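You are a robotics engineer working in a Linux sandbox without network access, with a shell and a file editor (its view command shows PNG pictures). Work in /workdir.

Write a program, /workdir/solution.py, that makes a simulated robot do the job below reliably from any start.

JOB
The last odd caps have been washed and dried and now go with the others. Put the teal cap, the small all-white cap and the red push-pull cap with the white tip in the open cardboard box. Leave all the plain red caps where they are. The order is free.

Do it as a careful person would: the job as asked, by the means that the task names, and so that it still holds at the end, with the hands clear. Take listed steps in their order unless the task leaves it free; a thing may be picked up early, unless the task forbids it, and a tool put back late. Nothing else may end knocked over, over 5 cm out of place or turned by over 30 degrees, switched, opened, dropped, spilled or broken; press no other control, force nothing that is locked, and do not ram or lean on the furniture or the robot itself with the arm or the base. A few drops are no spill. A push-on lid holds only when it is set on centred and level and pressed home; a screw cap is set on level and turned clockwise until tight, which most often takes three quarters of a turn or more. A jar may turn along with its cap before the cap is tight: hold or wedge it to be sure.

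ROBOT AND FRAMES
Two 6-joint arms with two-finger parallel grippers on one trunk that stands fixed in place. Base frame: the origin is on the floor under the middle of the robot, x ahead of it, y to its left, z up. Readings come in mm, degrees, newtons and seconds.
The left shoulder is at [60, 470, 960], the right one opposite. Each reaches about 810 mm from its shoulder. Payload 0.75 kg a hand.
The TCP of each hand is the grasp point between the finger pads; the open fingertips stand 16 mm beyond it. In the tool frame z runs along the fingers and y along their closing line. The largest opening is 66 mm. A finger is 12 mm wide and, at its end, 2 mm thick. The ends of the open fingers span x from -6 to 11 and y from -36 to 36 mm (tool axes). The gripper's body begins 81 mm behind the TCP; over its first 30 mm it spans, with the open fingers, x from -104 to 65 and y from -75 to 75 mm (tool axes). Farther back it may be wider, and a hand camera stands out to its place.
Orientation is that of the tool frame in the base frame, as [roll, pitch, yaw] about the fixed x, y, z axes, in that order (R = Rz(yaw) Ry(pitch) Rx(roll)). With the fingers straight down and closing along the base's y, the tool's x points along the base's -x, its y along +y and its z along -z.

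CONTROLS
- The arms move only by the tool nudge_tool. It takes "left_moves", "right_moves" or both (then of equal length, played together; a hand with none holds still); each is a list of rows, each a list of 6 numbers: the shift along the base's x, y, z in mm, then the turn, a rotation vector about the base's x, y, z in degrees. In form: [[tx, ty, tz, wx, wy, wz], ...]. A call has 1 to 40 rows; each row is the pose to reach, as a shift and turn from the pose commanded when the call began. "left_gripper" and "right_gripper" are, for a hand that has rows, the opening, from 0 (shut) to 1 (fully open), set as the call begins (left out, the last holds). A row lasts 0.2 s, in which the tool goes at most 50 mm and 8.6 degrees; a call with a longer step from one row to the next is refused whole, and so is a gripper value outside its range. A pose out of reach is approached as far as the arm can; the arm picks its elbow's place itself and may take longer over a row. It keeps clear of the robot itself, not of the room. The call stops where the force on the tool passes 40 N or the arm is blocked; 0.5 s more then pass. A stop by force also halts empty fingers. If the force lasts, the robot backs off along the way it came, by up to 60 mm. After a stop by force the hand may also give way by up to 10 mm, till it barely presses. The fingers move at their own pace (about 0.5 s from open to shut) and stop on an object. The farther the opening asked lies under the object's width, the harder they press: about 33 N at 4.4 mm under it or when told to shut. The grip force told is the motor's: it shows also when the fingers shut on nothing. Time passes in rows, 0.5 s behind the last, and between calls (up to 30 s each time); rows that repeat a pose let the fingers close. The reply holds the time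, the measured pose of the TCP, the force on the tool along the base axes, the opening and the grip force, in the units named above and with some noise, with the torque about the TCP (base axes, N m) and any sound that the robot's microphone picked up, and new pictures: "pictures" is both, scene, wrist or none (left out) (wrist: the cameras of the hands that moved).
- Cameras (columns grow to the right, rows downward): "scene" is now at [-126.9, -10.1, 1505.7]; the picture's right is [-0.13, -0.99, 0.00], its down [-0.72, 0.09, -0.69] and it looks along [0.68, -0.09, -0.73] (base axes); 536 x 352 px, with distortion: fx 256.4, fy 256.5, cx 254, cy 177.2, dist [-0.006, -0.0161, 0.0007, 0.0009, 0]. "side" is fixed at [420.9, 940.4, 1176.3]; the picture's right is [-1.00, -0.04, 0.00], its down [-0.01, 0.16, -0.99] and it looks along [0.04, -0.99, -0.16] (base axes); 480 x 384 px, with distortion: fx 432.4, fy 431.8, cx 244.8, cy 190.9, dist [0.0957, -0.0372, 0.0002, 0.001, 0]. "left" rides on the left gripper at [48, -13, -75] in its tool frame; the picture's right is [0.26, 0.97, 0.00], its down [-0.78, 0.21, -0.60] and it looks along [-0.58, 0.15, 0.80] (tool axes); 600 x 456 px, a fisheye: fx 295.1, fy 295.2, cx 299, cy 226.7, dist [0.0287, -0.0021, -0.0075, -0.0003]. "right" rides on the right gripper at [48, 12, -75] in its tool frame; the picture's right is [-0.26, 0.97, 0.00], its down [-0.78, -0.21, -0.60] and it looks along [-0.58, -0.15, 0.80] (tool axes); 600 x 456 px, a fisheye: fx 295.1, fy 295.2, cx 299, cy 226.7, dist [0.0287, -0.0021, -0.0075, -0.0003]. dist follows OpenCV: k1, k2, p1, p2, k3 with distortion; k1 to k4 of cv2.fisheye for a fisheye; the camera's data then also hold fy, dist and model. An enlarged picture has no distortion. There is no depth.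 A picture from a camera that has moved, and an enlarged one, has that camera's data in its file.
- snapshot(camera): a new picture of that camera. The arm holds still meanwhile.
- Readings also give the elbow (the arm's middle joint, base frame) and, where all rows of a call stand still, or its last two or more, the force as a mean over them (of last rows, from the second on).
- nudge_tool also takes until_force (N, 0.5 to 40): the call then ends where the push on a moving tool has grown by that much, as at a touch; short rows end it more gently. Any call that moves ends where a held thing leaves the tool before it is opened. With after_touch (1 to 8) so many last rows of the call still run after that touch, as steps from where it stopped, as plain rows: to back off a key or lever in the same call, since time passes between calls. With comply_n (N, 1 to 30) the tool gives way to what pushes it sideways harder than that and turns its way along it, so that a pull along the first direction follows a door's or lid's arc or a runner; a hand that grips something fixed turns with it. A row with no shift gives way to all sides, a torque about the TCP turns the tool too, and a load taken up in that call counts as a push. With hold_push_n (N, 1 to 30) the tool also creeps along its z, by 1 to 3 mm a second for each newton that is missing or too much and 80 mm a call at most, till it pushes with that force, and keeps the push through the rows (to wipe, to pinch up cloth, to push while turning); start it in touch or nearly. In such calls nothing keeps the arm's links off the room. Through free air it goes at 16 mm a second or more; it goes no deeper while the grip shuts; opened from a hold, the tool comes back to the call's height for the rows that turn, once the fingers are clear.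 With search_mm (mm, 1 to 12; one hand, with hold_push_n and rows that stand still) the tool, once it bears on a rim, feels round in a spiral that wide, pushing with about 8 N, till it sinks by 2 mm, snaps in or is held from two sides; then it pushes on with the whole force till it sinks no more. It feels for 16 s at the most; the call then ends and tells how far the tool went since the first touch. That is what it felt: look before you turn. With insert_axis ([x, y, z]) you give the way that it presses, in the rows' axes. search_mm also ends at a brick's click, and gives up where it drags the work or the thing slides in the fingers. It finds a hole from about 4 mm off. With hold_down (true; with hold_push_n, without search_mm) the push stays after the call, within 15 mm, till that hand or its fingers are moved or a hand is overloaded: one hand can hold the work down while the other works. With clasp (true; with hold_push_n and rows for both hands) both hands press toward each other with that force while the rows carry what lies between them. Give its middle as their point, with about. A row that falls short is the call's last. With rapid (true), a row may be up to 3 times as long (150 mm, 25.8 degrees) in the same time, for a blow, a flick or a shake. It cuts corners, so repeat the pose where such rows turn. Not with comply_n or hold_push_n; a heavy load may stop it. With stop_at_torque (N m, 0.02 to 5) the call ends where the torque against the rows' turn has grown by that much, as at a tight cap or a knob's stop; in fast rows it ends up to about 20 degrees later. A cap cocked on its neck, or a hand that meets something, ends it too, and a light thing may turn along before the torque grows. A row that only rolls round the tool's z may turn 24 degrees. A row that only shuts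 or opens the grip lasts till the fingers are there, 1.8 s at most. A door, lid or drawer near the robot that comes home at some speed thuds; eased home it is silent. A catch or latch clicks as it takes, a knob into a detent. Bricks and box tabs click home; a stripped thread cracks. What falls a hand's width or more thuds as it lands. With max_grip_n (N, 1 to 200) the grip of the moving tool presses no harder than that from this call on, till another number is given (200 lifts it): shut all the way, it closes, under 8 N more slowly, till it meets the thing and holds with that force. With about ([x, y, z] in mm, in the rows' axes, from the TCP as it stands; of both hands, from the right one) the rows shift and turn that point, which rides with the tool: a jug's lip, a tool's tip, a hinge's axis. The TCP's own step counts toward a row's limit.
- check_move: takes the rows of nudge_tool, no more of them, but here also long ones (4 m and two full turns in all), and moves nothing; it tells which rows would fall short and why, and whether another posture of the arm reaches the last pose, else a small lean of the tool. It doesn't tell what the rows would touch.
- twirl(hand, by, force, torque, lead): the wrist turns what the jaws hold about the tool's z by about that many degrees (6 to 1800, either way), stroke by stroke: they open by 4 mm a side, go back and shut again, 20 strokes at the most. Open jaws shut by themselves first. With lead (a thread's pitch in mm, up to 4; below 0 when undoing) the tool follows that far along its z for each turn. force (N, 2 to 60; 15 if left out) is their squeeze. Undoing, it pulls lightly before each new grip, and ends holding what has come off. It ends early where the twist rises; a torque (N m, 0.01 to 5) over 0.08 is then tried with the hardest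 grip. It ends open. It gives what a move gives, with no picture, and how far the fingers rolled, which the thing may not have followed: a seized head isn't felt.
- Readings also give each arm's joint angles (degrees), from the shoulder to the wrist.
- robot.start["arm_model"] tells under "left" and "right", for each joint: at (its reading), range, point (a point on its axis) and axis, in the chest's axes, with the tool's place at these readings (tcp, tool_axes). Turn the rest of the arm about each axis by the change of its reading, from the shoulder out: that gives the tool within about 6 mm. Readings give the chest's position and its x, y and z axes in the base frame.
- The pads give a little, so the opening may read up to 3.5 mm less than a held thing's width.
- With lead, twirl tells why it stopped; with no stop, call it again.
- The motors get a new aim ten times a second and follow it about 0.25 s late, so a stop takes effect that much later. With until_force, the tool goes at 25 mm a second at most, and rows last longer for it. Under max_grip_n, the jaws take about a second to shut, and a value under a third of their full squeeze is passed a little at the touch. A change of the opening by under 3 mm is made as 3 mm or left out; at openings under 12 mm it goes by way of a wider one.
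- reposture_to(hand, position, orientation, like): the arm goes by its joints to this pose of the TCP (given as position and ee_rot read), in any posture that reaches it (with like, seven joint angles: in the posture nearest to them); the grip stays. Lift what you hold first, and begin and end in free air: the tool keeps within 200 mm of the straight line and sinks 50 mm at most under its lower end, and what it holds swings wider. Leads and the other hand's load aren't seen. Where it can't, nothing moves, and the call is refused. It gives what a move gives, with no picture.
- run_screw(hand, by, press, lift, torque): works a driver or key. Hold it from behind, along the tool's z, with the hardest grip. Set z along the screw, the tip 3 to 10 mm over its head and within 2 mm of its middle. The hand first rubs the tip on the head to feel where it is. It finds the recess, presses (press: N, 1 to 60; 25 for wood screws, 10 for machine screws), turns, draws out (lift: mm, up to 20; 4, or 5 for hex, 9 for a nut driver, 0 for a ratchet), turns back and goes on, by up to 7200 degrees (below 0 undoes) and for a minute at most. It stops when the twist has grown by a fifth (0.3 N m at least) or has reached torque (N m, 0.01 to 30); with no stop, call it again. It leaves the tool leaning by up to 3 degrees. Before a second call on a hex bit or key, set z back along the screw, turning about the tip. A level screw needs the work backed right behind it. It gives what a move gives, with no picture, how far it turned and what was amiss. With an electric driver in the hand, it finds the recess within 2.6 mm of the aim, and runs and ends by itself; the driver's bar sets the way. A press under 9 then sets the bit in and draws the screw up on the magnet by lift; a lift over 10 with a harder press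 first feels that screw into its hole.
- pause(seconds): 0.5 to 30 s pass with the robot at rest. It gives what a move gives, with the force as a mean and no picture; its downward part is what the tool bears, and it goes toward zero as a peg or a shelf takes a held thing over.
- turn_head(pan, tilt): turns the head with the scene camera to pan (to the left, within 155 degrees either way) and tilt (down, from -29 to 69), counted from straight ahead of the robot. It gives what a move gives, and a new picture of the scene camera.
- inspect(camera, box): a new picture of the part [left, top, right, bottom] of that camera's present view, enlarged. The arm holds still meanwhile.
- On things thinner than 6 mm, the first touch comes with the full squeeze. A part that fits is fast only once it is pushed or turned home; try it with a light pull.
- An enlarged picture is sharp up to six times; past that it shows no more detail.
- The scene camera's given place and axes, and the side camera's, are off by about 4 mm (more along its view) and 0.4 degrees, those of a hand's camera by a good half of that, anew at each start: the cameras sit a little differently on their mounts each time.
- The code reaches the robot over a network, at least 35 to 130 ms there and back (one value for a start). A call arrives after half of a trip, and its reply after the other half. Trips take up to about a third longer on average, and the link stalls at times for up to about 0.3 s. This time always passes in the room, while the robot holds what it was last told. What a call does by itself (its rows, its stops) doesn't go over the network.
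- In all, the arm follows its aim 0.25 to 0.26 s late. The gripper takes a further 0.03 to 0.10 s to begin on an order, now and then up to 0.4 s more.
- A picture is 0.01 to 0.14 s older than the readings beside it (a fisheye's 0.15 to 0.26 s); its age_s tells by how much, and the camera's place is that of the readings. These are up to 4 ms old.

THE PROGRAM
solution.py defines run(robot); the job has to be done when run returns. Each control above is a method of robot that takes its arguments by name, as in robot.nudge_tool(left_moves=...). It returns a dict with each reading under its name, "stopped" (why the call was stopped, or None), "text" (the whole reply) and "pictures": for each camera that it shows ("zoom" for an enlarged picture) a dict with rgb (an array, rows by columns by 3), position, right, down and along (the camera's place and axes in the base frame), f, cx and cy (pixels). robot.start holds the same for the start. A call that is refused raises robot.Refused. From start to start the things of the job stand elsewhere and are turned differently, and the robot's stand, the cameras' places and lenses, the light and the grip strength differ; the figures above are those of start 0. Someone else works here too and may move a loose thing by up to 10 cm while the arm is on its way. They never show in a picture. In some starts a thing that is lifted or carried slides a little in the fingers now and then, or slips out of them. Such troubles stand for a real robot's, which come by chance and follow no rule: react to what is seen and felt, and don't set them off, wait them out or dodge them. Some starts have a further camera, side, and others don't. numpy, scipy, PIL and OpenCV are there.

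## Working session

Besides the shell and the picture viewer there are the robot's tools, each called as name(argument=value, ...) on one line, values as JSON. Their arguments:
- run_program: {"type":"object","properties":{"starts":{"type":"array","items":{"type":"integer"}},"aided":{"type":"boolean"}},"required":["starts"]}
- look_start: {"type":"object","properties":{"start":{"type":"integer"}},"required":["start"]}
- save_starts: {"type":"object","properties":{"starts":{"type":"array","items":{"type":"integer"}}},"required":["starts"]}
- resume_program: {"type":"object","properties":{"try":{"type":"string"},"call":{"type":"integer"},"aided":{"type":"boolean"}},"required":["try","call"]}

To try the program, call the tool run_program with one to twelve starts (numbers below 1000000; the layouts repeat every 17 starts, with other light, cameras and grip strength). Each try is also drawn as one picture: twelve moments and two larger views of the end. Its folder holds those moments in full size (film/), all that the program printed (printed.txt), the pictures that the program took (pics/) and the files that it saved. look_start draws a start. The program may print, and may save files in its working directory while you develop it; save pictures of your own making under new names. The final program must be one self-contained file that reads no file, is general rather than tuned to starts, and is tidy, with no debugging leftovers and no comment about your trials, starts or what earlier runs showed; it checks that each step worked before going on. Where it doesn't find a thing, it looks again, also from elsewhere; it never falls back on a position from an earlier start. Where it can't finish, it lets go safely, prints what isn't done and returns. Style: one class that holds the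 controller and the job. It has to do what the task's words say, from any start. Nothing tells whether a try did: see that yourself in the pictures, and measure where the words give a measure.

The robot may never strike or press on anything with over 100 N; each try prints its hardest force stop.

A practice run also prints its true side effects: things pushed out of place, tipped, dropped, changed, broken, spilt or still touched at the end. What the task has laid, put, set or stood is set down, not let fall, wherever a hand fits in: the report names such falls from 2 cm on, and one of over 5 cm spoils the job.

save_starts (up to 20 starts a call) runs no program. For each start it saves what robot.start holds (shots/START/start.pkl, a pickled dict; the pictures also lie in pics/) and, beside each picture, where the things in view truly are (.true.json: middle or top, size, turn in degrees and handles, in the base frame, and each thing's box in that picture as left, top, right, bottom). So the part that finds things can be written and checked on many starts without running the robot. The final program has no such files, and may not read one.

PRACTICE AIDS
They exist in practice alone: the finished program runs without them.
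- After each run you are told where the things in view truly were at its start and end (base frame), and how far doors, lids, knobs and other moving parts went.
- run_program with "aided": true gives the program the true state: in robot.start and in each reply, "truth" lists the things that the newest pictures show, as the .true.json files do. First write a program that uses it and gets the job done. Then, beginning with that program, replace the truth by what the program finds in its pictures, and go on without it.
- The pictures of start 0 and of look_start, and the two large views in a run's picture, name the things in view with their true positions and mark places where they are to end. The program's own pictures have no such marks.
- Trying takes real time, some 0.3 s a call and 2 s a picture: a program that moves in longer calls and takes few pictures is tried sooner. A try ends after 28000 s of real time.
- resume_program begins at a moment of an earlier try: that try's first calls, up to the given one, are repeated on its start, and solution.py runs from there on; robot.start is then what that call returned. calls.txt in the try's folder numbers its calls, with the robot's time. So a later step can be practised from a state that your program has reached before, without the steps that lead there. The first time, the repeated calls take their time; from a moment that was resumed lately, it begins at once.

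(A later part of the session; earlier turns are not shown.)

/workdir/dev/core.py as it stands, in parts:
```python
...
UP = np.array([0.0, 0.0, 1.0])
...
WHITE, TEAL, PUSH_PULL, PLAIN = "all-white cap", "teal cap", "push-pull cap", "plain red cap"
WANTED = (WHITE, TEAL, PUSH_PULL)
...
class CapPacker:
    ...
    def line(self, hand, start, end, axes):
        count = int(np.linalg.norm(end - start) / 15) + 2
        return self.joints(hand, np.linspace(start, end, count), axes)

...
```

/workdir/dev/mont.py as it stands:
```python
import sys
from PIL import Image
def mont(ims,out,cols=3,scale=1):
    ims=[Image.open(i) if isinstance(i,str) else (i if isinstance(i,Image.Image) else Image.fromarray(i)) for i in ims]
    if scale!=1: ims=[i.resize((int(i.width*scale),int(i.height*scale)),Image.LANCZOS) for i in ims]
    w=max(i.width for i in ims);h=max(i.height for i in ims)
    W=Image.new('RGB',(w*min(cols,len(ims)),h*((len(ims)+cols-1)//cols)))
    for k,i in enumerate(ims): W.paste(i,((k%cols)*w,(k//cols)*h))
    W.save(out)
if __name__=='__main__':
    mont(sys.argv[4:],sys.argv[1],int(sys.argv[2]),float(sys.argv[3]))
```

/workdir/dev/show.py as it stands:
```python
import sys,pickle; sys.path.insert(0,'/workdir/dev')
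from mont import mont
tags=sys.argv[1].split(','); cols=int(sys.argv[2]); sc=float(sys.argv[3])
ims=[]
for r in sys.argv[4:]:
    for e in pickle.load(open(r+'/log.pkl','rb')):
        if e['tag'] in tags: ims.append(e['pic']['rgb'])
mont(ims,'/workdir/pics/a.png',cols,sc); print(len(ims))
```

View /workdir/pics/a.png

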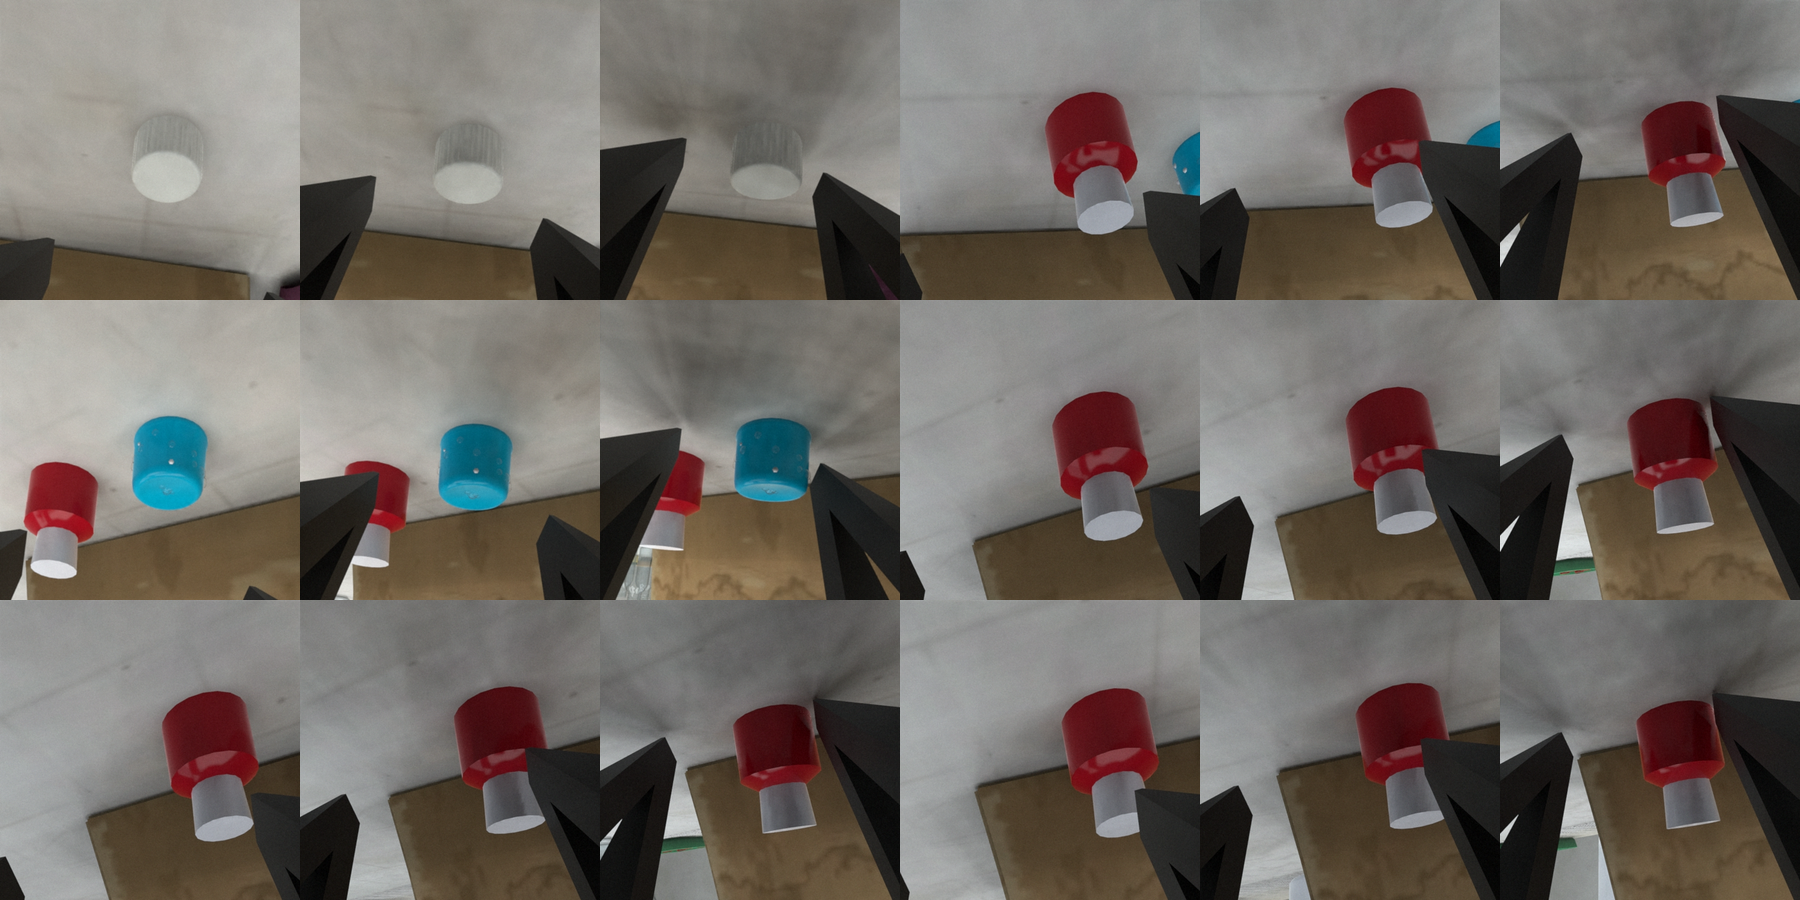

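View /workdir/runs/008_start10/film.png

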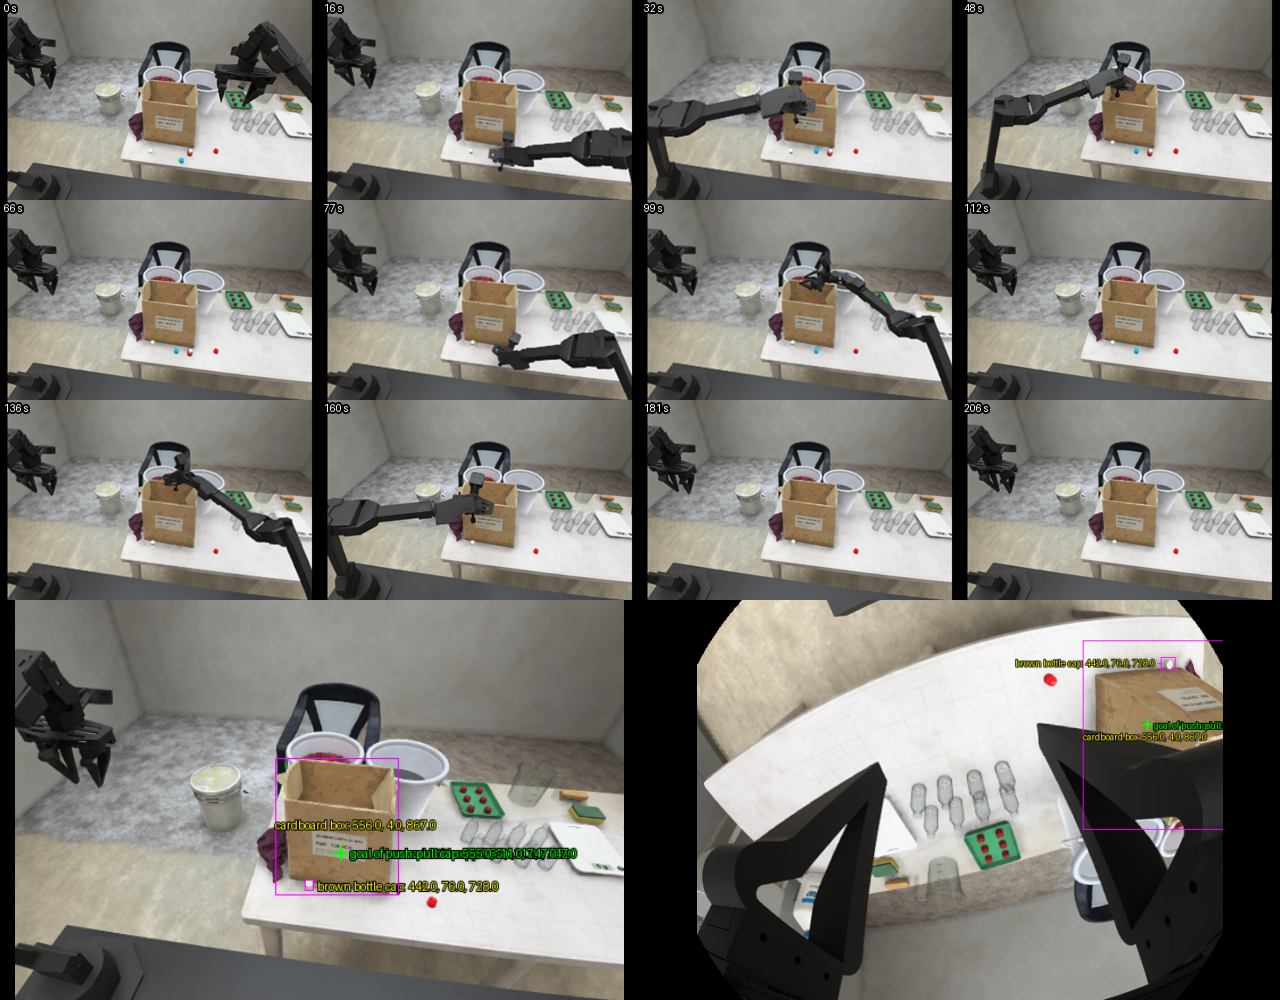

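```bash
cd /workdir && cat > dev/t2.py <<'EOF'
import pickle,sys,collections
names=collections.Counter()
for r in sys.argv[1:]:
    for e in pickle.load(open(r+'/log.pkl','rb')):
        for t in e['truth']: names[t['name']]+=1
        b=[t for t in e['truth'] if t['name']=='cardboard box']
        if b: print(e['tag'],e['state']['time'],b[0]['centre'],b[0]['yaw'],b[0]['tilt'])
print(names)
EOF
python3 dev/t2.py runs/008_start10; python3 dev/t2.py runs/008_start2; ls runs/008_start10 runs/008_start10/film
```

```text
scene 3.6 [551.0, 5.0, 867.0] 180.0 0
boxzoom 3.6 [551.0, 5.0, 867.0] 180.0 0
strip 3.6 [551.0, 5.0, 867.0] 180.0 0
scenecap 3.6 [551.0, 5.0, 867.0] 180.0 0
scenecap 3.6 [551.0, 5.0, 867.0] 180.0 0
scenecap 3.6 [551.0, 5.0, 867.0] 180.0 0
scene_top 10.8 [551.0, 5.0, 867.0] 180.0 0
wrist 14.0 [551.0, 5.0, 867.0] 180.0 0
wrist 16.0 [551.0, 5.0, 867.0] 180.0 0
scene 25.2 [551.0, 5.0, 867.0] 180.0 0
strip 25.2 [551.0, 5.0, 867.0] 180.0 0
scene_top 32.1 [551.0, 5.0, 867.0] 180.0 0
wrist 35.4 [551.0, 5.0, 867.0] 180.0 0
wrist 37.4 [551.0, 5.0, 867.0] 180.0 0
wrist 39.2 [551.0, 5.0, 867.0] 180.0 0
held 41.0 [551.0, 5.0, 867.0] 180.0 0
scene_over 47.8 [551.0, 5.0, 867.0] 180.0 0
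inside 59.7 [551.0, 5.0, 867.0] 180.0 0
insidez 59.7 [551.0, 5.0, 867.0] 180.0 0
scene 65.7 [551.0, 5.0, 867.0] 180.0 0
strip 65.7 [551.0, 5.0, 867.0] 180.0 0
scene_top 72.1 [551.0, 5.0, 867.0] 180.0 0
wrist 75.3 [551.0, 5.0, 867.0] 180.0 0
wrist 77.4 [551.0, 5.0, 867.0] 180.0 0
wrist 80.4 [551.0, 5.0, 867.0] 180.0 0
held 82.2 [551.0, 5.0, 867.0] 180.0 0
scene_over 92.6 [553.0, 7.0, 867.0] 179.0 0
inside 105.5 [553.0, 7.0, 867.0] 179.0 0
insidez 105.5 [553.0, 7.0, 867.0] 179.0 0
scene 111.7 [553.0, 7.0, 867.0] 179.0 0
strip 111.7 [553.0, 7.0, 867.0] 179.0 0
scene_top 118.7 [553.0, 7.0, 867.0] 179.0 0
wrist 122.0 [553.0, 7.0, 867.0] 179.0 0
wrist 124.0 [553.0, 7.0, 867.0] 179.0 0
wrist 125.8 [553.0, 7.0, 867.0] 179.0 0
held 127.5 [553.0, 7.0, 867.0] 179.0 0
scene_over 135.5 [553.0, 7.0, 867.0] 179.0 0
inside 147.9 [553.0, 7.0, 867.0] 179.0 0
insidez 147.9 [553.0, 7.0, 867.0] 179.0 0
scene 154.0 [553.0, 7.0, 867.0] 179.0 0
strip 154.0 [553.0, 7.0, 867.0] 179.0 0
scene_top 160.4 [553.0, 7.0, 867.0] 179.0 0
wrist 163.7 [553.0, 7.0, 867.0] 179.0 0
wrist 165.7 [553.0, 7.0, 867.0] 179.0 0
wrist 171.2 [555.0, 6.0, 867.0] 179.0 0
scene 180.8 [555.0, 6.0, 867.0] 179.0 0
strip 180.8 [555.0, 6.0, 867.0] 179.0 0
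scene_top 187.2 [555.0, 6.0, 867.0] 179.0 0
wrist 190.5 [555.0, 6.0, 867.0] 179.0 0
wrist 192.5 [555.0, 6.0, 867.0] 179.0 0
scene 205.6 [556.0, 4.0, 867.0] -180.0 0
strip 205.6 [556.0, 4.0, 867.0] -180.0 0
Counter({'boxed bottle cap': 189, 'washed bottle cap': 98, 'brown bottle cap': 52, 'cardboard box': 52, 'push-pull cap': 52, 'back box flap': 21, 'front box flap': 21, 'outer box flap': 21, 'marked box flap': 15, 'green bucket handle': 13, 'dried bottle cap': 12, 'rag': 8, 'wash bucket': 2, 'small bottle': 1, 'rinse bucket': 1})
scene 4.0 [551.0, 5.0, 867.0] 180.0 0
boxzoom 4.0 [551.0, 5.0, 867.0] 180.0 0
strip 4.0 [551.0, 5.0, 867.0] 180.0 0
scenecap 4.0 [551.0, 5.0, 867.0] 180.0 0
scenecap 4.0 [551.0, 5.0, 867.0] 180.0 0
scenecap 4.0 [551.0, 5.0, 867.0] 180.0 0
scene_top 11.5 [551.0, 5.0, 867.0] 180.0 0
wrist 14.8 [551.0, 5.0, 867.0] 180.0 0
wrist 16.9 [551.0, 5.0, 867.0] 180.0 0
wrist 18.8 [551.0, 5.0, 867.0] 180.0 0
held 20.6 [551.0, 5.0, 867.0] 180.0 0
scene_over 27.6 [551.0, 5.0, 867.0] 180.0 0
inside 39.9 [551.0, 5.0, 867.0] -180.0 0
insidez 39.9 [551.0, 5.0, 867.0] -180.0 0
scene 45.9 [551.0, 5.0, 867.0] -180.0 0
strip 45.9 [551.0, 5.0, 867.0] -180.0 0
scene_top 52.5 [551.0, 5.0, 867.0] -180.0 0
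wrist 56.0 [551.0, 5.0, 867.0] -180.0 0
wrist 58.0 [551.0, 5.0, 867.0] -180.0 0
wrist 61.2 [551.0, 5.0, 867.0] -180.0 0
scene 70.7 [551.0, 5.0, 867.0] -180.0 0
strip 70.7 [551.0, 5.0, 867.0] -180.0 0
scene_top 78.4 [551.0, 5.0, 867.0] -180.0 0
wrist 81.8 [551.0, 5.0, 867.0] -180.0 0
wrist 83.9 [551.0, 5.0, 867.0] -180.0 0
wrist 85.9 [551.0, 5.0, 867.0] -180.0 0
held 87.6 [551.0, 5.0, 867.0] -180.0 0
scene_over 95.3 [551.0, 5.0, 867.0] -180.0 0
inside 109.0 [551.0, 5.0, 867.0] -180.0 0
insidez 109.0 [551.0, 5.0, 867.0] -180.0 0
scene 115.1 [551.0, 5.0, 867.0] -180.0 0
strip 115.1 [551.0, 5.0, 867.0] -180.0 0
scene_top 121.7 [551.0, 5.0, 867.0] -180.0 0
wrist 125.0 [551.0, 5.0, 867.0] -180.0 0
wrist 127.1 [551.0, 5.0, 867.0] -180.0 0
wrist 129.0 [551.0, 5.0, 867.0] -180.0 0
scene 139.2 [551.0, 5.0, 867.0] -180.0 0
strip 139.2 [551.0, 5.0, 867.0] -180.0 0
scene_top 145.6 [551.0, 5.0, 867.0] -180.0 0
wrist 148.9 [551.0, 5.0, 867.0] -180.0 0
wrist 151.1 [551.0, 5.0, 867.0] -180.0 0
wrist 153.0 [551.0, 5.0, 867.0] -180.0 0
scene 162.9 [551.0, 5.0, 867.0] -180.0 0
strip 162.9 [551.0, 5.0, 867.0] -180.0 0
scene_top 169.4 [551.0, 5.0, 867.0] -180.0 0
wrist 172.7 [551.0, 5.0, 867.0] -180.0 0
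wrist 174.8 [551.0, 5.0, 867.0] -180.0 0
wrist 176.8 [554.0, 6.0, 867.0] -179.0 0
scene 186.7 [554.0, 6.0, 867.0] -179.0 0
strip 186.7 [554.0, 6.0, 867.0] -179.0 0
Counter({'boxed bottle cap': 219, 'washed bottle cap': 82, 'brown bottle cap': 50, 'cardboard box': 50, 'push-pull cap': 50, 'marked box flap': 22, 'dried bottle cap': 20, 'front box flap': 16, 'back box flap': 16, 'outer box flap': 16, 'green bucket handle': 10, 'rag': 7, 'wash bucket': 2})
runs/008_start10:
calls.txt
film
film.png
log.pkl
pics
printed.txt
solution.py

runs/008_start10/film:
00_0s.png
01_16s.png
02_32s.png
03_48s.png
04_66s.png
05_77s.png
06_99s.png
07_112s.png
08_136s.png
09_160s.png
10_181s.png
11_206s.png
```

```bash
cd /workdir && python3 dev/show.py insidez 6 0.52 runs/008_start5 runs/008_start6 runs/008_start7 runs/008_start8 runs/008_start11 runs/008_start12 runs/008_start15 | tail -1
```

```text
21
```

View /workdir/pics/a.png

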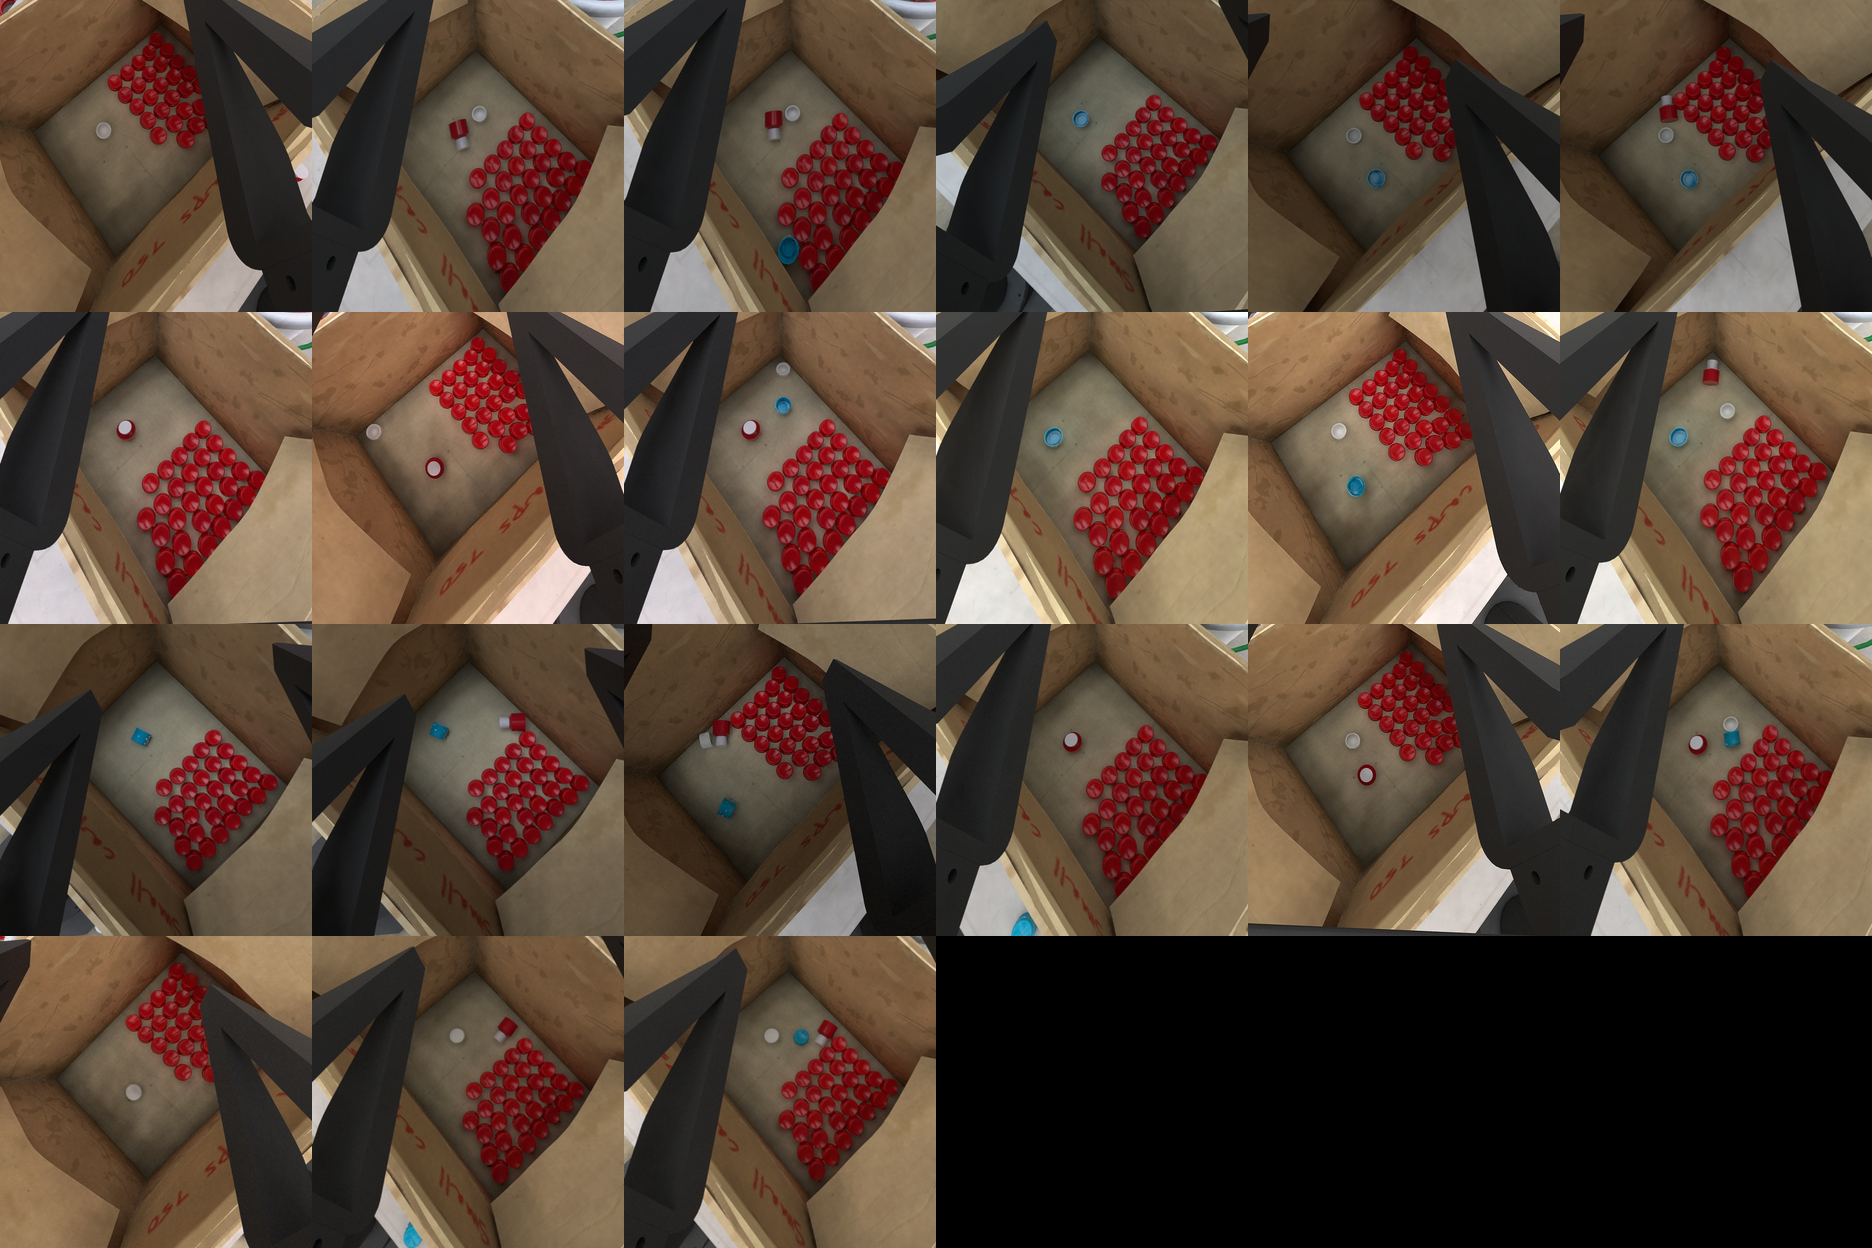

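```bash
cd /workdir && cat > dev/data.py <<'EOF'
import pickle,glob,numpy as np
K={'brown bottle cap':"all-white cap",'washed bottle cap':"teal cap",'push-pull cap':"push-pull cap",'dried bottle cap':"plain red cap"}
def entries(tags,runs=None):
    for r in sorted(runs or glob.glob('/workdir/runs/00[78]_*')):
        for i,e in enumerate(pickle.load(open(r+'/log.pkl','rb'))):
            if e['tag'] in tags:
                e['run']=r.split('/')[-1]; e['i']=i
                yield e
EOF
cat > dev/t3.py <<'EOF'
import sys; sys.path.insert(0,'/workdir/dev')
from data import *; from mont import mont
es=list(entries(['scenecap']))
ims=[]
for k in K.values():
    for e in es:
        if e['kind']==k: ims.append(e['pic']['rgb'][125:225,218:318])
print(len(ims),es[0]['pic'].keys(),es[0]['pic']['f'])
mont(ims,'/workdir/pics/a.png',14,1.35)
mont([e['pic']['rgb'] for e in entries(['boxzoom'])],'/workdir/pics/b.png',4,0.9)
EOF
python3 dev/t3.py
```

```text
42 dict_keys(['position', 'right', 'down', 'along', 'f', 'cx', 'cy', 'age_s', 'rgb']) 1717.9
```

View /workdir/pics/a.png

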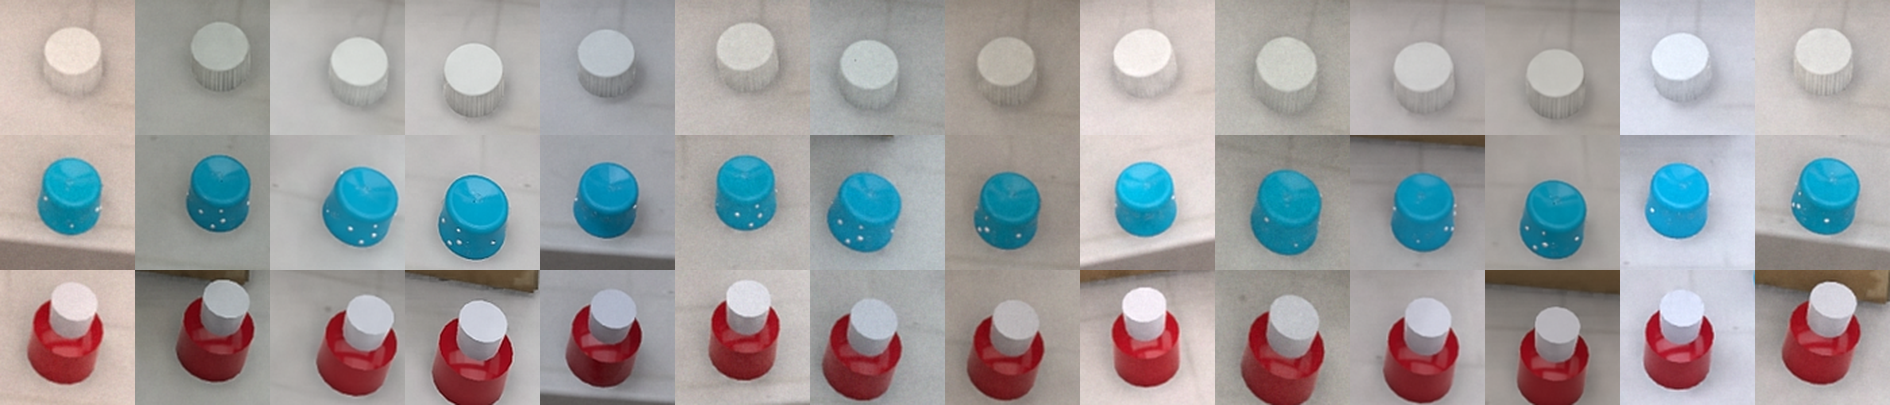

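View /workdir/pics/b.png

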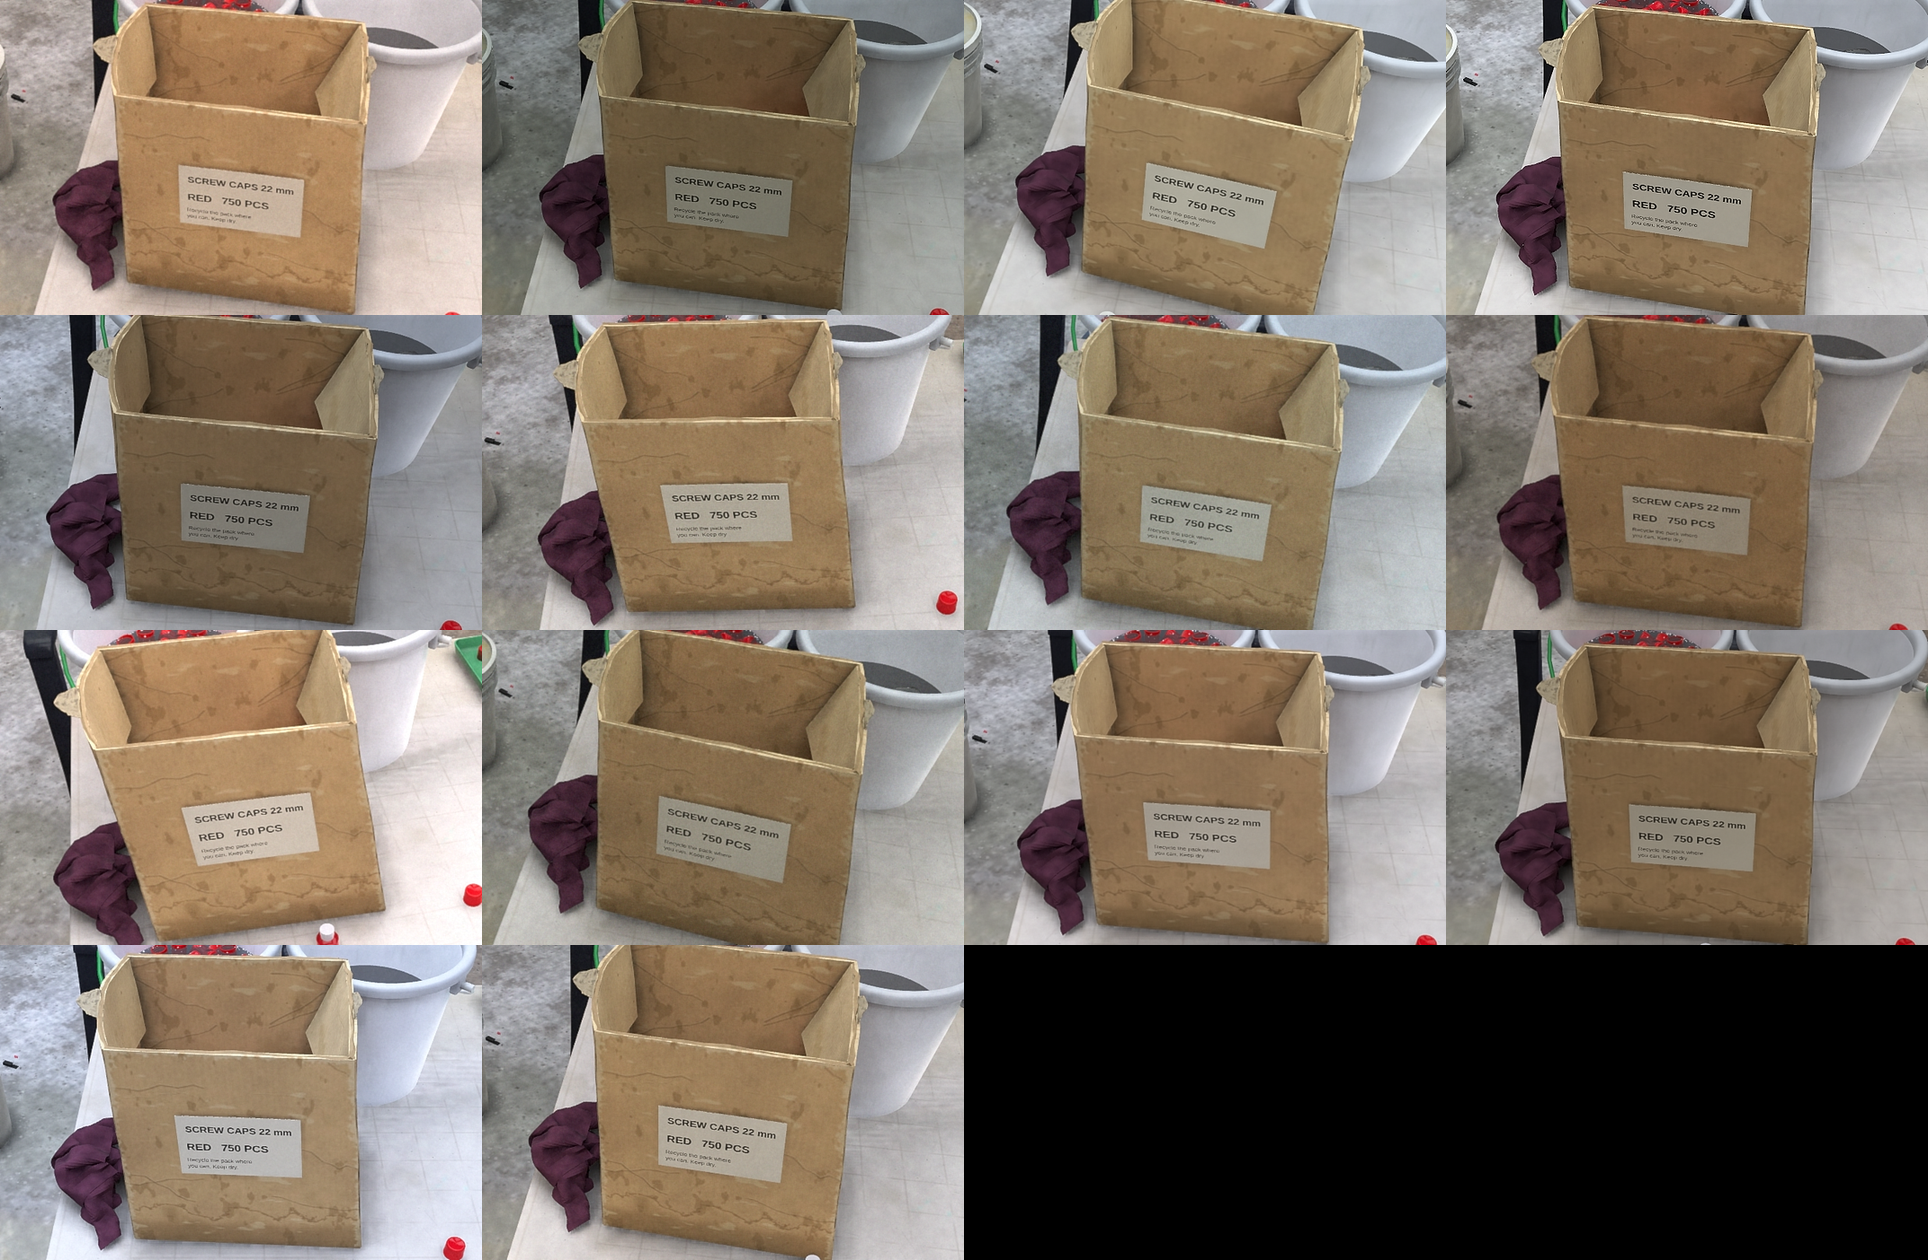

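```bash
cd /workdir && cat > dev/vision.py <<'EOF'
from core import *
PROFILES = {
    WHITE: np.array([[0, 12], [16, 12.]]),
    TEAL: np.array([[0, 13], [18, 12.5], [20, 11]]),
    PLAIN: np.array([[0, 13], [18, 12.5], [20, 11]]),
    PUSH_PULL: np.array([[0, 14], [20, 14], [25, 8], [38, 8.]]),
}
FAINT_EDGE = 0.012
class Vision(CapPacker):
    def __init__(self): self.random = np.random.default_rng(0)
    @staticmethod
    def view_of(picture):
        return SimpleNamespace(
            rgb=picture["rgb"].astype(np.float32), eye=np.array(picture["position"], float), focal=picture["f"],
            axes=np.array([picture["right"], picture["down"], picture["along"]], float),
            centre=np.array([picture["cx"], picture["cy"]]), fields={})

    @staticmethod
    def pixels(view, points):
        local = (points - view.eye) @ view.axes.T
        return local[..., :2] / np.maximum(local[..., 2:], 1.0) * view.focal + view.centre

    @staticmethod
    def sample(image, pixels):
        flat = pixels.reshape(len(pixels), -1, 2).astype(np.float32)
        values = cv2.remap(image, flat, None, cv2.INTER_LINEAR, borderMode=cv2.BORDER_CONSTANT)
        return values.reshape(pixels.shape[:-1] + image.shape[2:])

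    @staticmethod
    def edge_field(view, blur):
        blur = max(round(blur, 1), 0.8)
        if blur not in view.fields:
            shade = cv2.GaussianBlur(np.log(view.rgb + 25), (0, 0), blur)
            across, down = (cv2.Sobel(shade, -1, x, 1 - x, scale=blur / 8) for x in (1, 0))
            field = np.stack([(down ** 2 - across ** 2).mean(2), (-2 * across * down).mean(2)], -1)
            strength = np.sqrt((across ** 2 + down ** 2).mean(2))[..., None] + 1e-9
            view.fields[blur] = field / (strength * (strength + FAINT_EDGE))
        return view.fields[blur]

    def edge_match(self, view, blur, points, strokes):
        at = self.pixels(view, points)
        x, y = np.moveaxis(self.pixels(view, points + strokes / 100) - at, -1, 0)
        length = np.hypot(x, y) + 1e-9
        field = self.sample(self.edge_field(view, blur), at)
        return ((field[..., 0] * (x * x - y * y) + field[..., 1] * 2 * x * y) / length).sum(1) / length.sum(1)

    @staticmethod
    def outline(profile, middles, axes, eye, count=24):
        heights, radii = profile[:, 0] - profile[-1, 0] / 2, profile[:, 1]
        along = ((eye - middles) * axes).sum(1, keepdims=True)
        front = eye - middles - along * axes
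        distance = np.linalg.norm(front, axis=1, keepdims=True)
        frames = np.stack([front / distance, np.cross(axes, front / distance), axes], 1)
        normals = np.vstack([[0, -1], np.diff(profile, axis=0) * [1, -1], [0, 1]])
        angles = (np.arange(count) + 0.5) * 2 * np.pi / count
        cos, sin = np.cos(angles), np.sin(angles)
        points, strokes = [], []
        for i, (height, radius) in enumerate(zip(heights, radii)):
            facing = [out * (distance * cos - radius) + up * (along - height) > 0 for out, up in normals[i:i + 2]]
            convex = normals[i, 0] * normals[i + 1, 1] > normals[i, 1] * normals[i + 1, 0]
            seen = facing[0] | facing[1] if convex else facing[0] & facing[1]
            points.append(np.broadcast_to(np.c_[radius * cos, radius * sin, np.full(count, height)], seen.shape + (3,)))
            strokes.append(seen[..., None] * np.c_[-sin, cos, 0 * cos] * radius * 2 * np.pi / count)
        for i, (out, up) in enumerate(normals[1:-1]):
            cos = (out * radii[i] - up * (along - heights[i])) / (out * distance)
            seen = np.abs(cos) < 1
            steps = int(np.hypot(out, up) * count / 80) + 1
            share = ((np.arange(steps) + 0.5) / steps)[:, None]
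            for side in (-1, 1):
                outward = np.stack([cos, side * np.sqrt(seen * (1 - cos ** 2)), 0 * cos], -1)
                run = -up * outward + out * UP
                points.append(radii[i] * outward + heights[i] * UP + share * run)
                strokes.append(seen[..., None] * run / steps + 0 * share)
        return middles[:, None] + np.concatenate(points, 1) @ frames, np.concatenate(strokes, 1) @ frames

    def climb(self, score, start, spread, rounds=6, count=160):
        best, spread = np.array(start, float), np.diag(np.square(spread))
        for _ in range(rounds):
            trials = np.vstack([best, self.random.multivariate_normal(best, spread, count)])
            scores = score(trials)
            elite = trials[np.argsort(-scores)[:count // 10]]
            best, spread = elite[0], 0.15 * spread + (elite - elite[0]).T @ (elite - elite[0]) / len(elite)
        return best, scores.max()
def draw(v,view,img,points,strokes,col=(0,255,0),k=1):
    for p,s in zip(points,strokes):
        if np.abs(s).sum()>0:
            a,b=(v.pixels(view,np.array([p-s*.3,p+s*.3]))+.5)*k-.5
            cv2.line(img,tuple(np.round(a*16).astype(int)),tuple(np.round(b*16).astype(int)),col,1,cv2.LINE_AA,4)
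EOF
cat > dev/t4.py <<'EOF'
import sys,time; sys.path.insert(0,'/workdir/dev')
from data import *; from mont import mont; from vision import *
np.set_printoptions(precision=2,suppress=True,linewidth=170)
v=Vision()
def unit(p): 
    a=np.c_[p[:,3:5],np.ones(len(p))]; return a/np.linalg.norm(a,axis=1,keepdims=True)
def fit(view,prof,at):
    d=np.linalg.norm(at-view.eye); k=view.focal/d
    ray=(at-view.eye)/d; e1=np.cross(ray,UP); e1/=np.linalg.norm(e1); e2=np.cross(ray,e1)
    g=np.mgrid[-25:26:2,-25:26:2,-1:2].reshape(3,-1).T
    mid=view.eye+(at+g[:,:1]*e1+g[:,1:2]*e2-view.eye)*(1+.08*g[:,2:])
    s=v.edge_match(view,1.2*k,*v.outline(prof,mid,np.tile(UP,(len(mid),1)),view.eye))
    p=np.r_[mid[s.argmax()],0,0]; B=np.eye(5); B[:3,:3]=[e1,e2,(p[:3]-view.eye)/np.linalg.norm(p[:3]-view.eye)]
    for blur,sp in((.8,[1,1,5,.06,.06]),(.35,[.4,.4,2,.03,.03])):
        f=lambda q:v.edge_match(view,blur*k,*v.outline(prof,(p+q@B)[:,:3],unit(p+q@B),view.eye,36))
        q,sc=v.climb(f,np.zeros(5),sp); p=p+q@B
    return p,sc
if __name__=='__main__':
  ims=[];t=time.time()
  for kind in WANTED:
    for e in [e for e in entries(['wrist']) if e['kind']==kind and e['back']==int(sys.argv[1])][:12]:
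        view=v.view_of(e['pic']); p,sc=fit(view,PROFILES[kind],e['at'])
        print(e['run'],kind,p[:3]-e['at'],np.degrees(p[3:]),round(sc,2))
        img=e['pic']['rgb'].copy(); P,S=v.outline(PROFILES[kind],p[None,:3],unit(p[None]),view.eye,36); draw(v,view,img,P[0],S[0],(255,255,0))
        c=np.clip(v.pixels(view,p[:3]),150,450).astype(int); ims.append(img[c[1]-150:c[1]+150,c[0]-150:c[0]+150])
  print(time.time()-t)
  mont(ims,'/workdir/pics/a.png',6,1)
EOF
python3 dev/t4.py 80
```

```text
007_start3 all-white cap [-3.69 -5.51 -2.23] [3.98 2.34] 0.66
007_start9 all-white cap [2.67 3.22 5.34] [ 2.27 -3.03] 0.61
008_start1 all-white cap [11.55 11.81  5.12] [ 1.37 -2.75] 0.66
008_start1 all-white cap [-7.74 -3.54 -4.49] [-0.16 -0.69] 0.73
008_start10 all-white cap [  0.39  11.38 -10.27] [4.21 2.29] 0.66
008_start10 all-white cap [ 5.23 18.13 -8.93] [1.58 3.25] 0.8
008_start10 all-white cap [ 6.41 17.78 -9.8 ] [0.98 3.  ] 0.81
008_start11 all-white cap [ 8.61  7.92 -5.13] [ 3.43 -2.98] 0.66
008_start12 all-white cap [  0.48 -10.94   1.07] [ 0.81 -0.72] 0.69
008_start14 all-white cap [  1.44 -12.27   3.99] [1.21 0.85] 0.68
008_start15 all-white cap [-8.22 -4.31 -3.81] [3.87 3.39] 0.65
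008_start16 all-white cap [ 3.1   8.49 -0.08] [ 2.99 -1.5 ] 0.62
007_start3 teal cap [  4.67 -12.82   2.74] [2.8  1.11] 0.85
007_start9 teal cap [ 0.6   8.92 -3.36] [-2.02 -1.41] 0.84
008_start1 teal cap [ 1.73 -4.52 -3.58] [-2.11 -0.53] 0.86
008_start10 teal cap [ 8.9  -2.32 -4.78] [2.48 0.64] 0.87
008_start10 teal cap [11.95 -0.27 -3.08] [-3.09  2.85] 0.86
008_start11 teal cap [ 2.41  7.62 -7.48] [-0.99  4.42] 0.9
008_start12 teal cap [ 0.96  5.88 -5.61] [-2.67 -0.99] 0.84
008_start12 teal cap [ 7.1   5.51 -4.7 ] [2.44 0.22] 0.86
008_start14 teal cap [-0.36 -7.98 -6.55] [-0.17 -0.75] 0.82
008_start15 teal cap [ 7.78 -9.86 -8.27] [ 2.96 -0.79] 0.85
008_start16 teal cap [  6.92 -10.94  -9.53] [4.95 0.4 ] 0.88
008_start2 teal cap [ 8.61  2.   -7.5 ] [4.41 1.77] 0.84
007_start3 push-pull cap [ -2.34 -11.64  -1.16] [-0.07  2.02] 0.7
007_start9 push-pull cap [ 3.33 18.52 21.87] [32.44 -2.53] 0.36
007_start9 push-pull cap [-1.81  7.55  3.1 ] [-2.54  1.64] 0.72
008_start1 push-pull cap [-2.85 -4.19  0.4 ] [-1.74 -0.06] 0.74
008_start10 push-pull cap [5.23 0.08 2.3 ] [-0.27  3.18] 0.79
008_start11 push-pull cap [-0.8  -1.85 -2.45] [0.72 2.19] 0.67
008_start12 push-pull cap [2.38 4.99 2.84] [-3.51  1.81] 0.66
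008_start14 push-pull cap [-4.49 -3.   -2.43] [0.69 0.3 ] 0.68
008_start15 push-pull cap [ 0.31 -6.19 -0.35] [-0.01  2.36] 0.67
008_start16 push-pull cap [  3.21 -13.26  -2.96] [0.43 0.49] 0.8
008_start2 push-pull cap [-3.26 13.91  5.07] [-4.04 -1.69] 0.74
008_start2 push-pull cap [ 0.14 16.78  9.91] [-4.42 -0.89] 0.77
5.823707818984985
```

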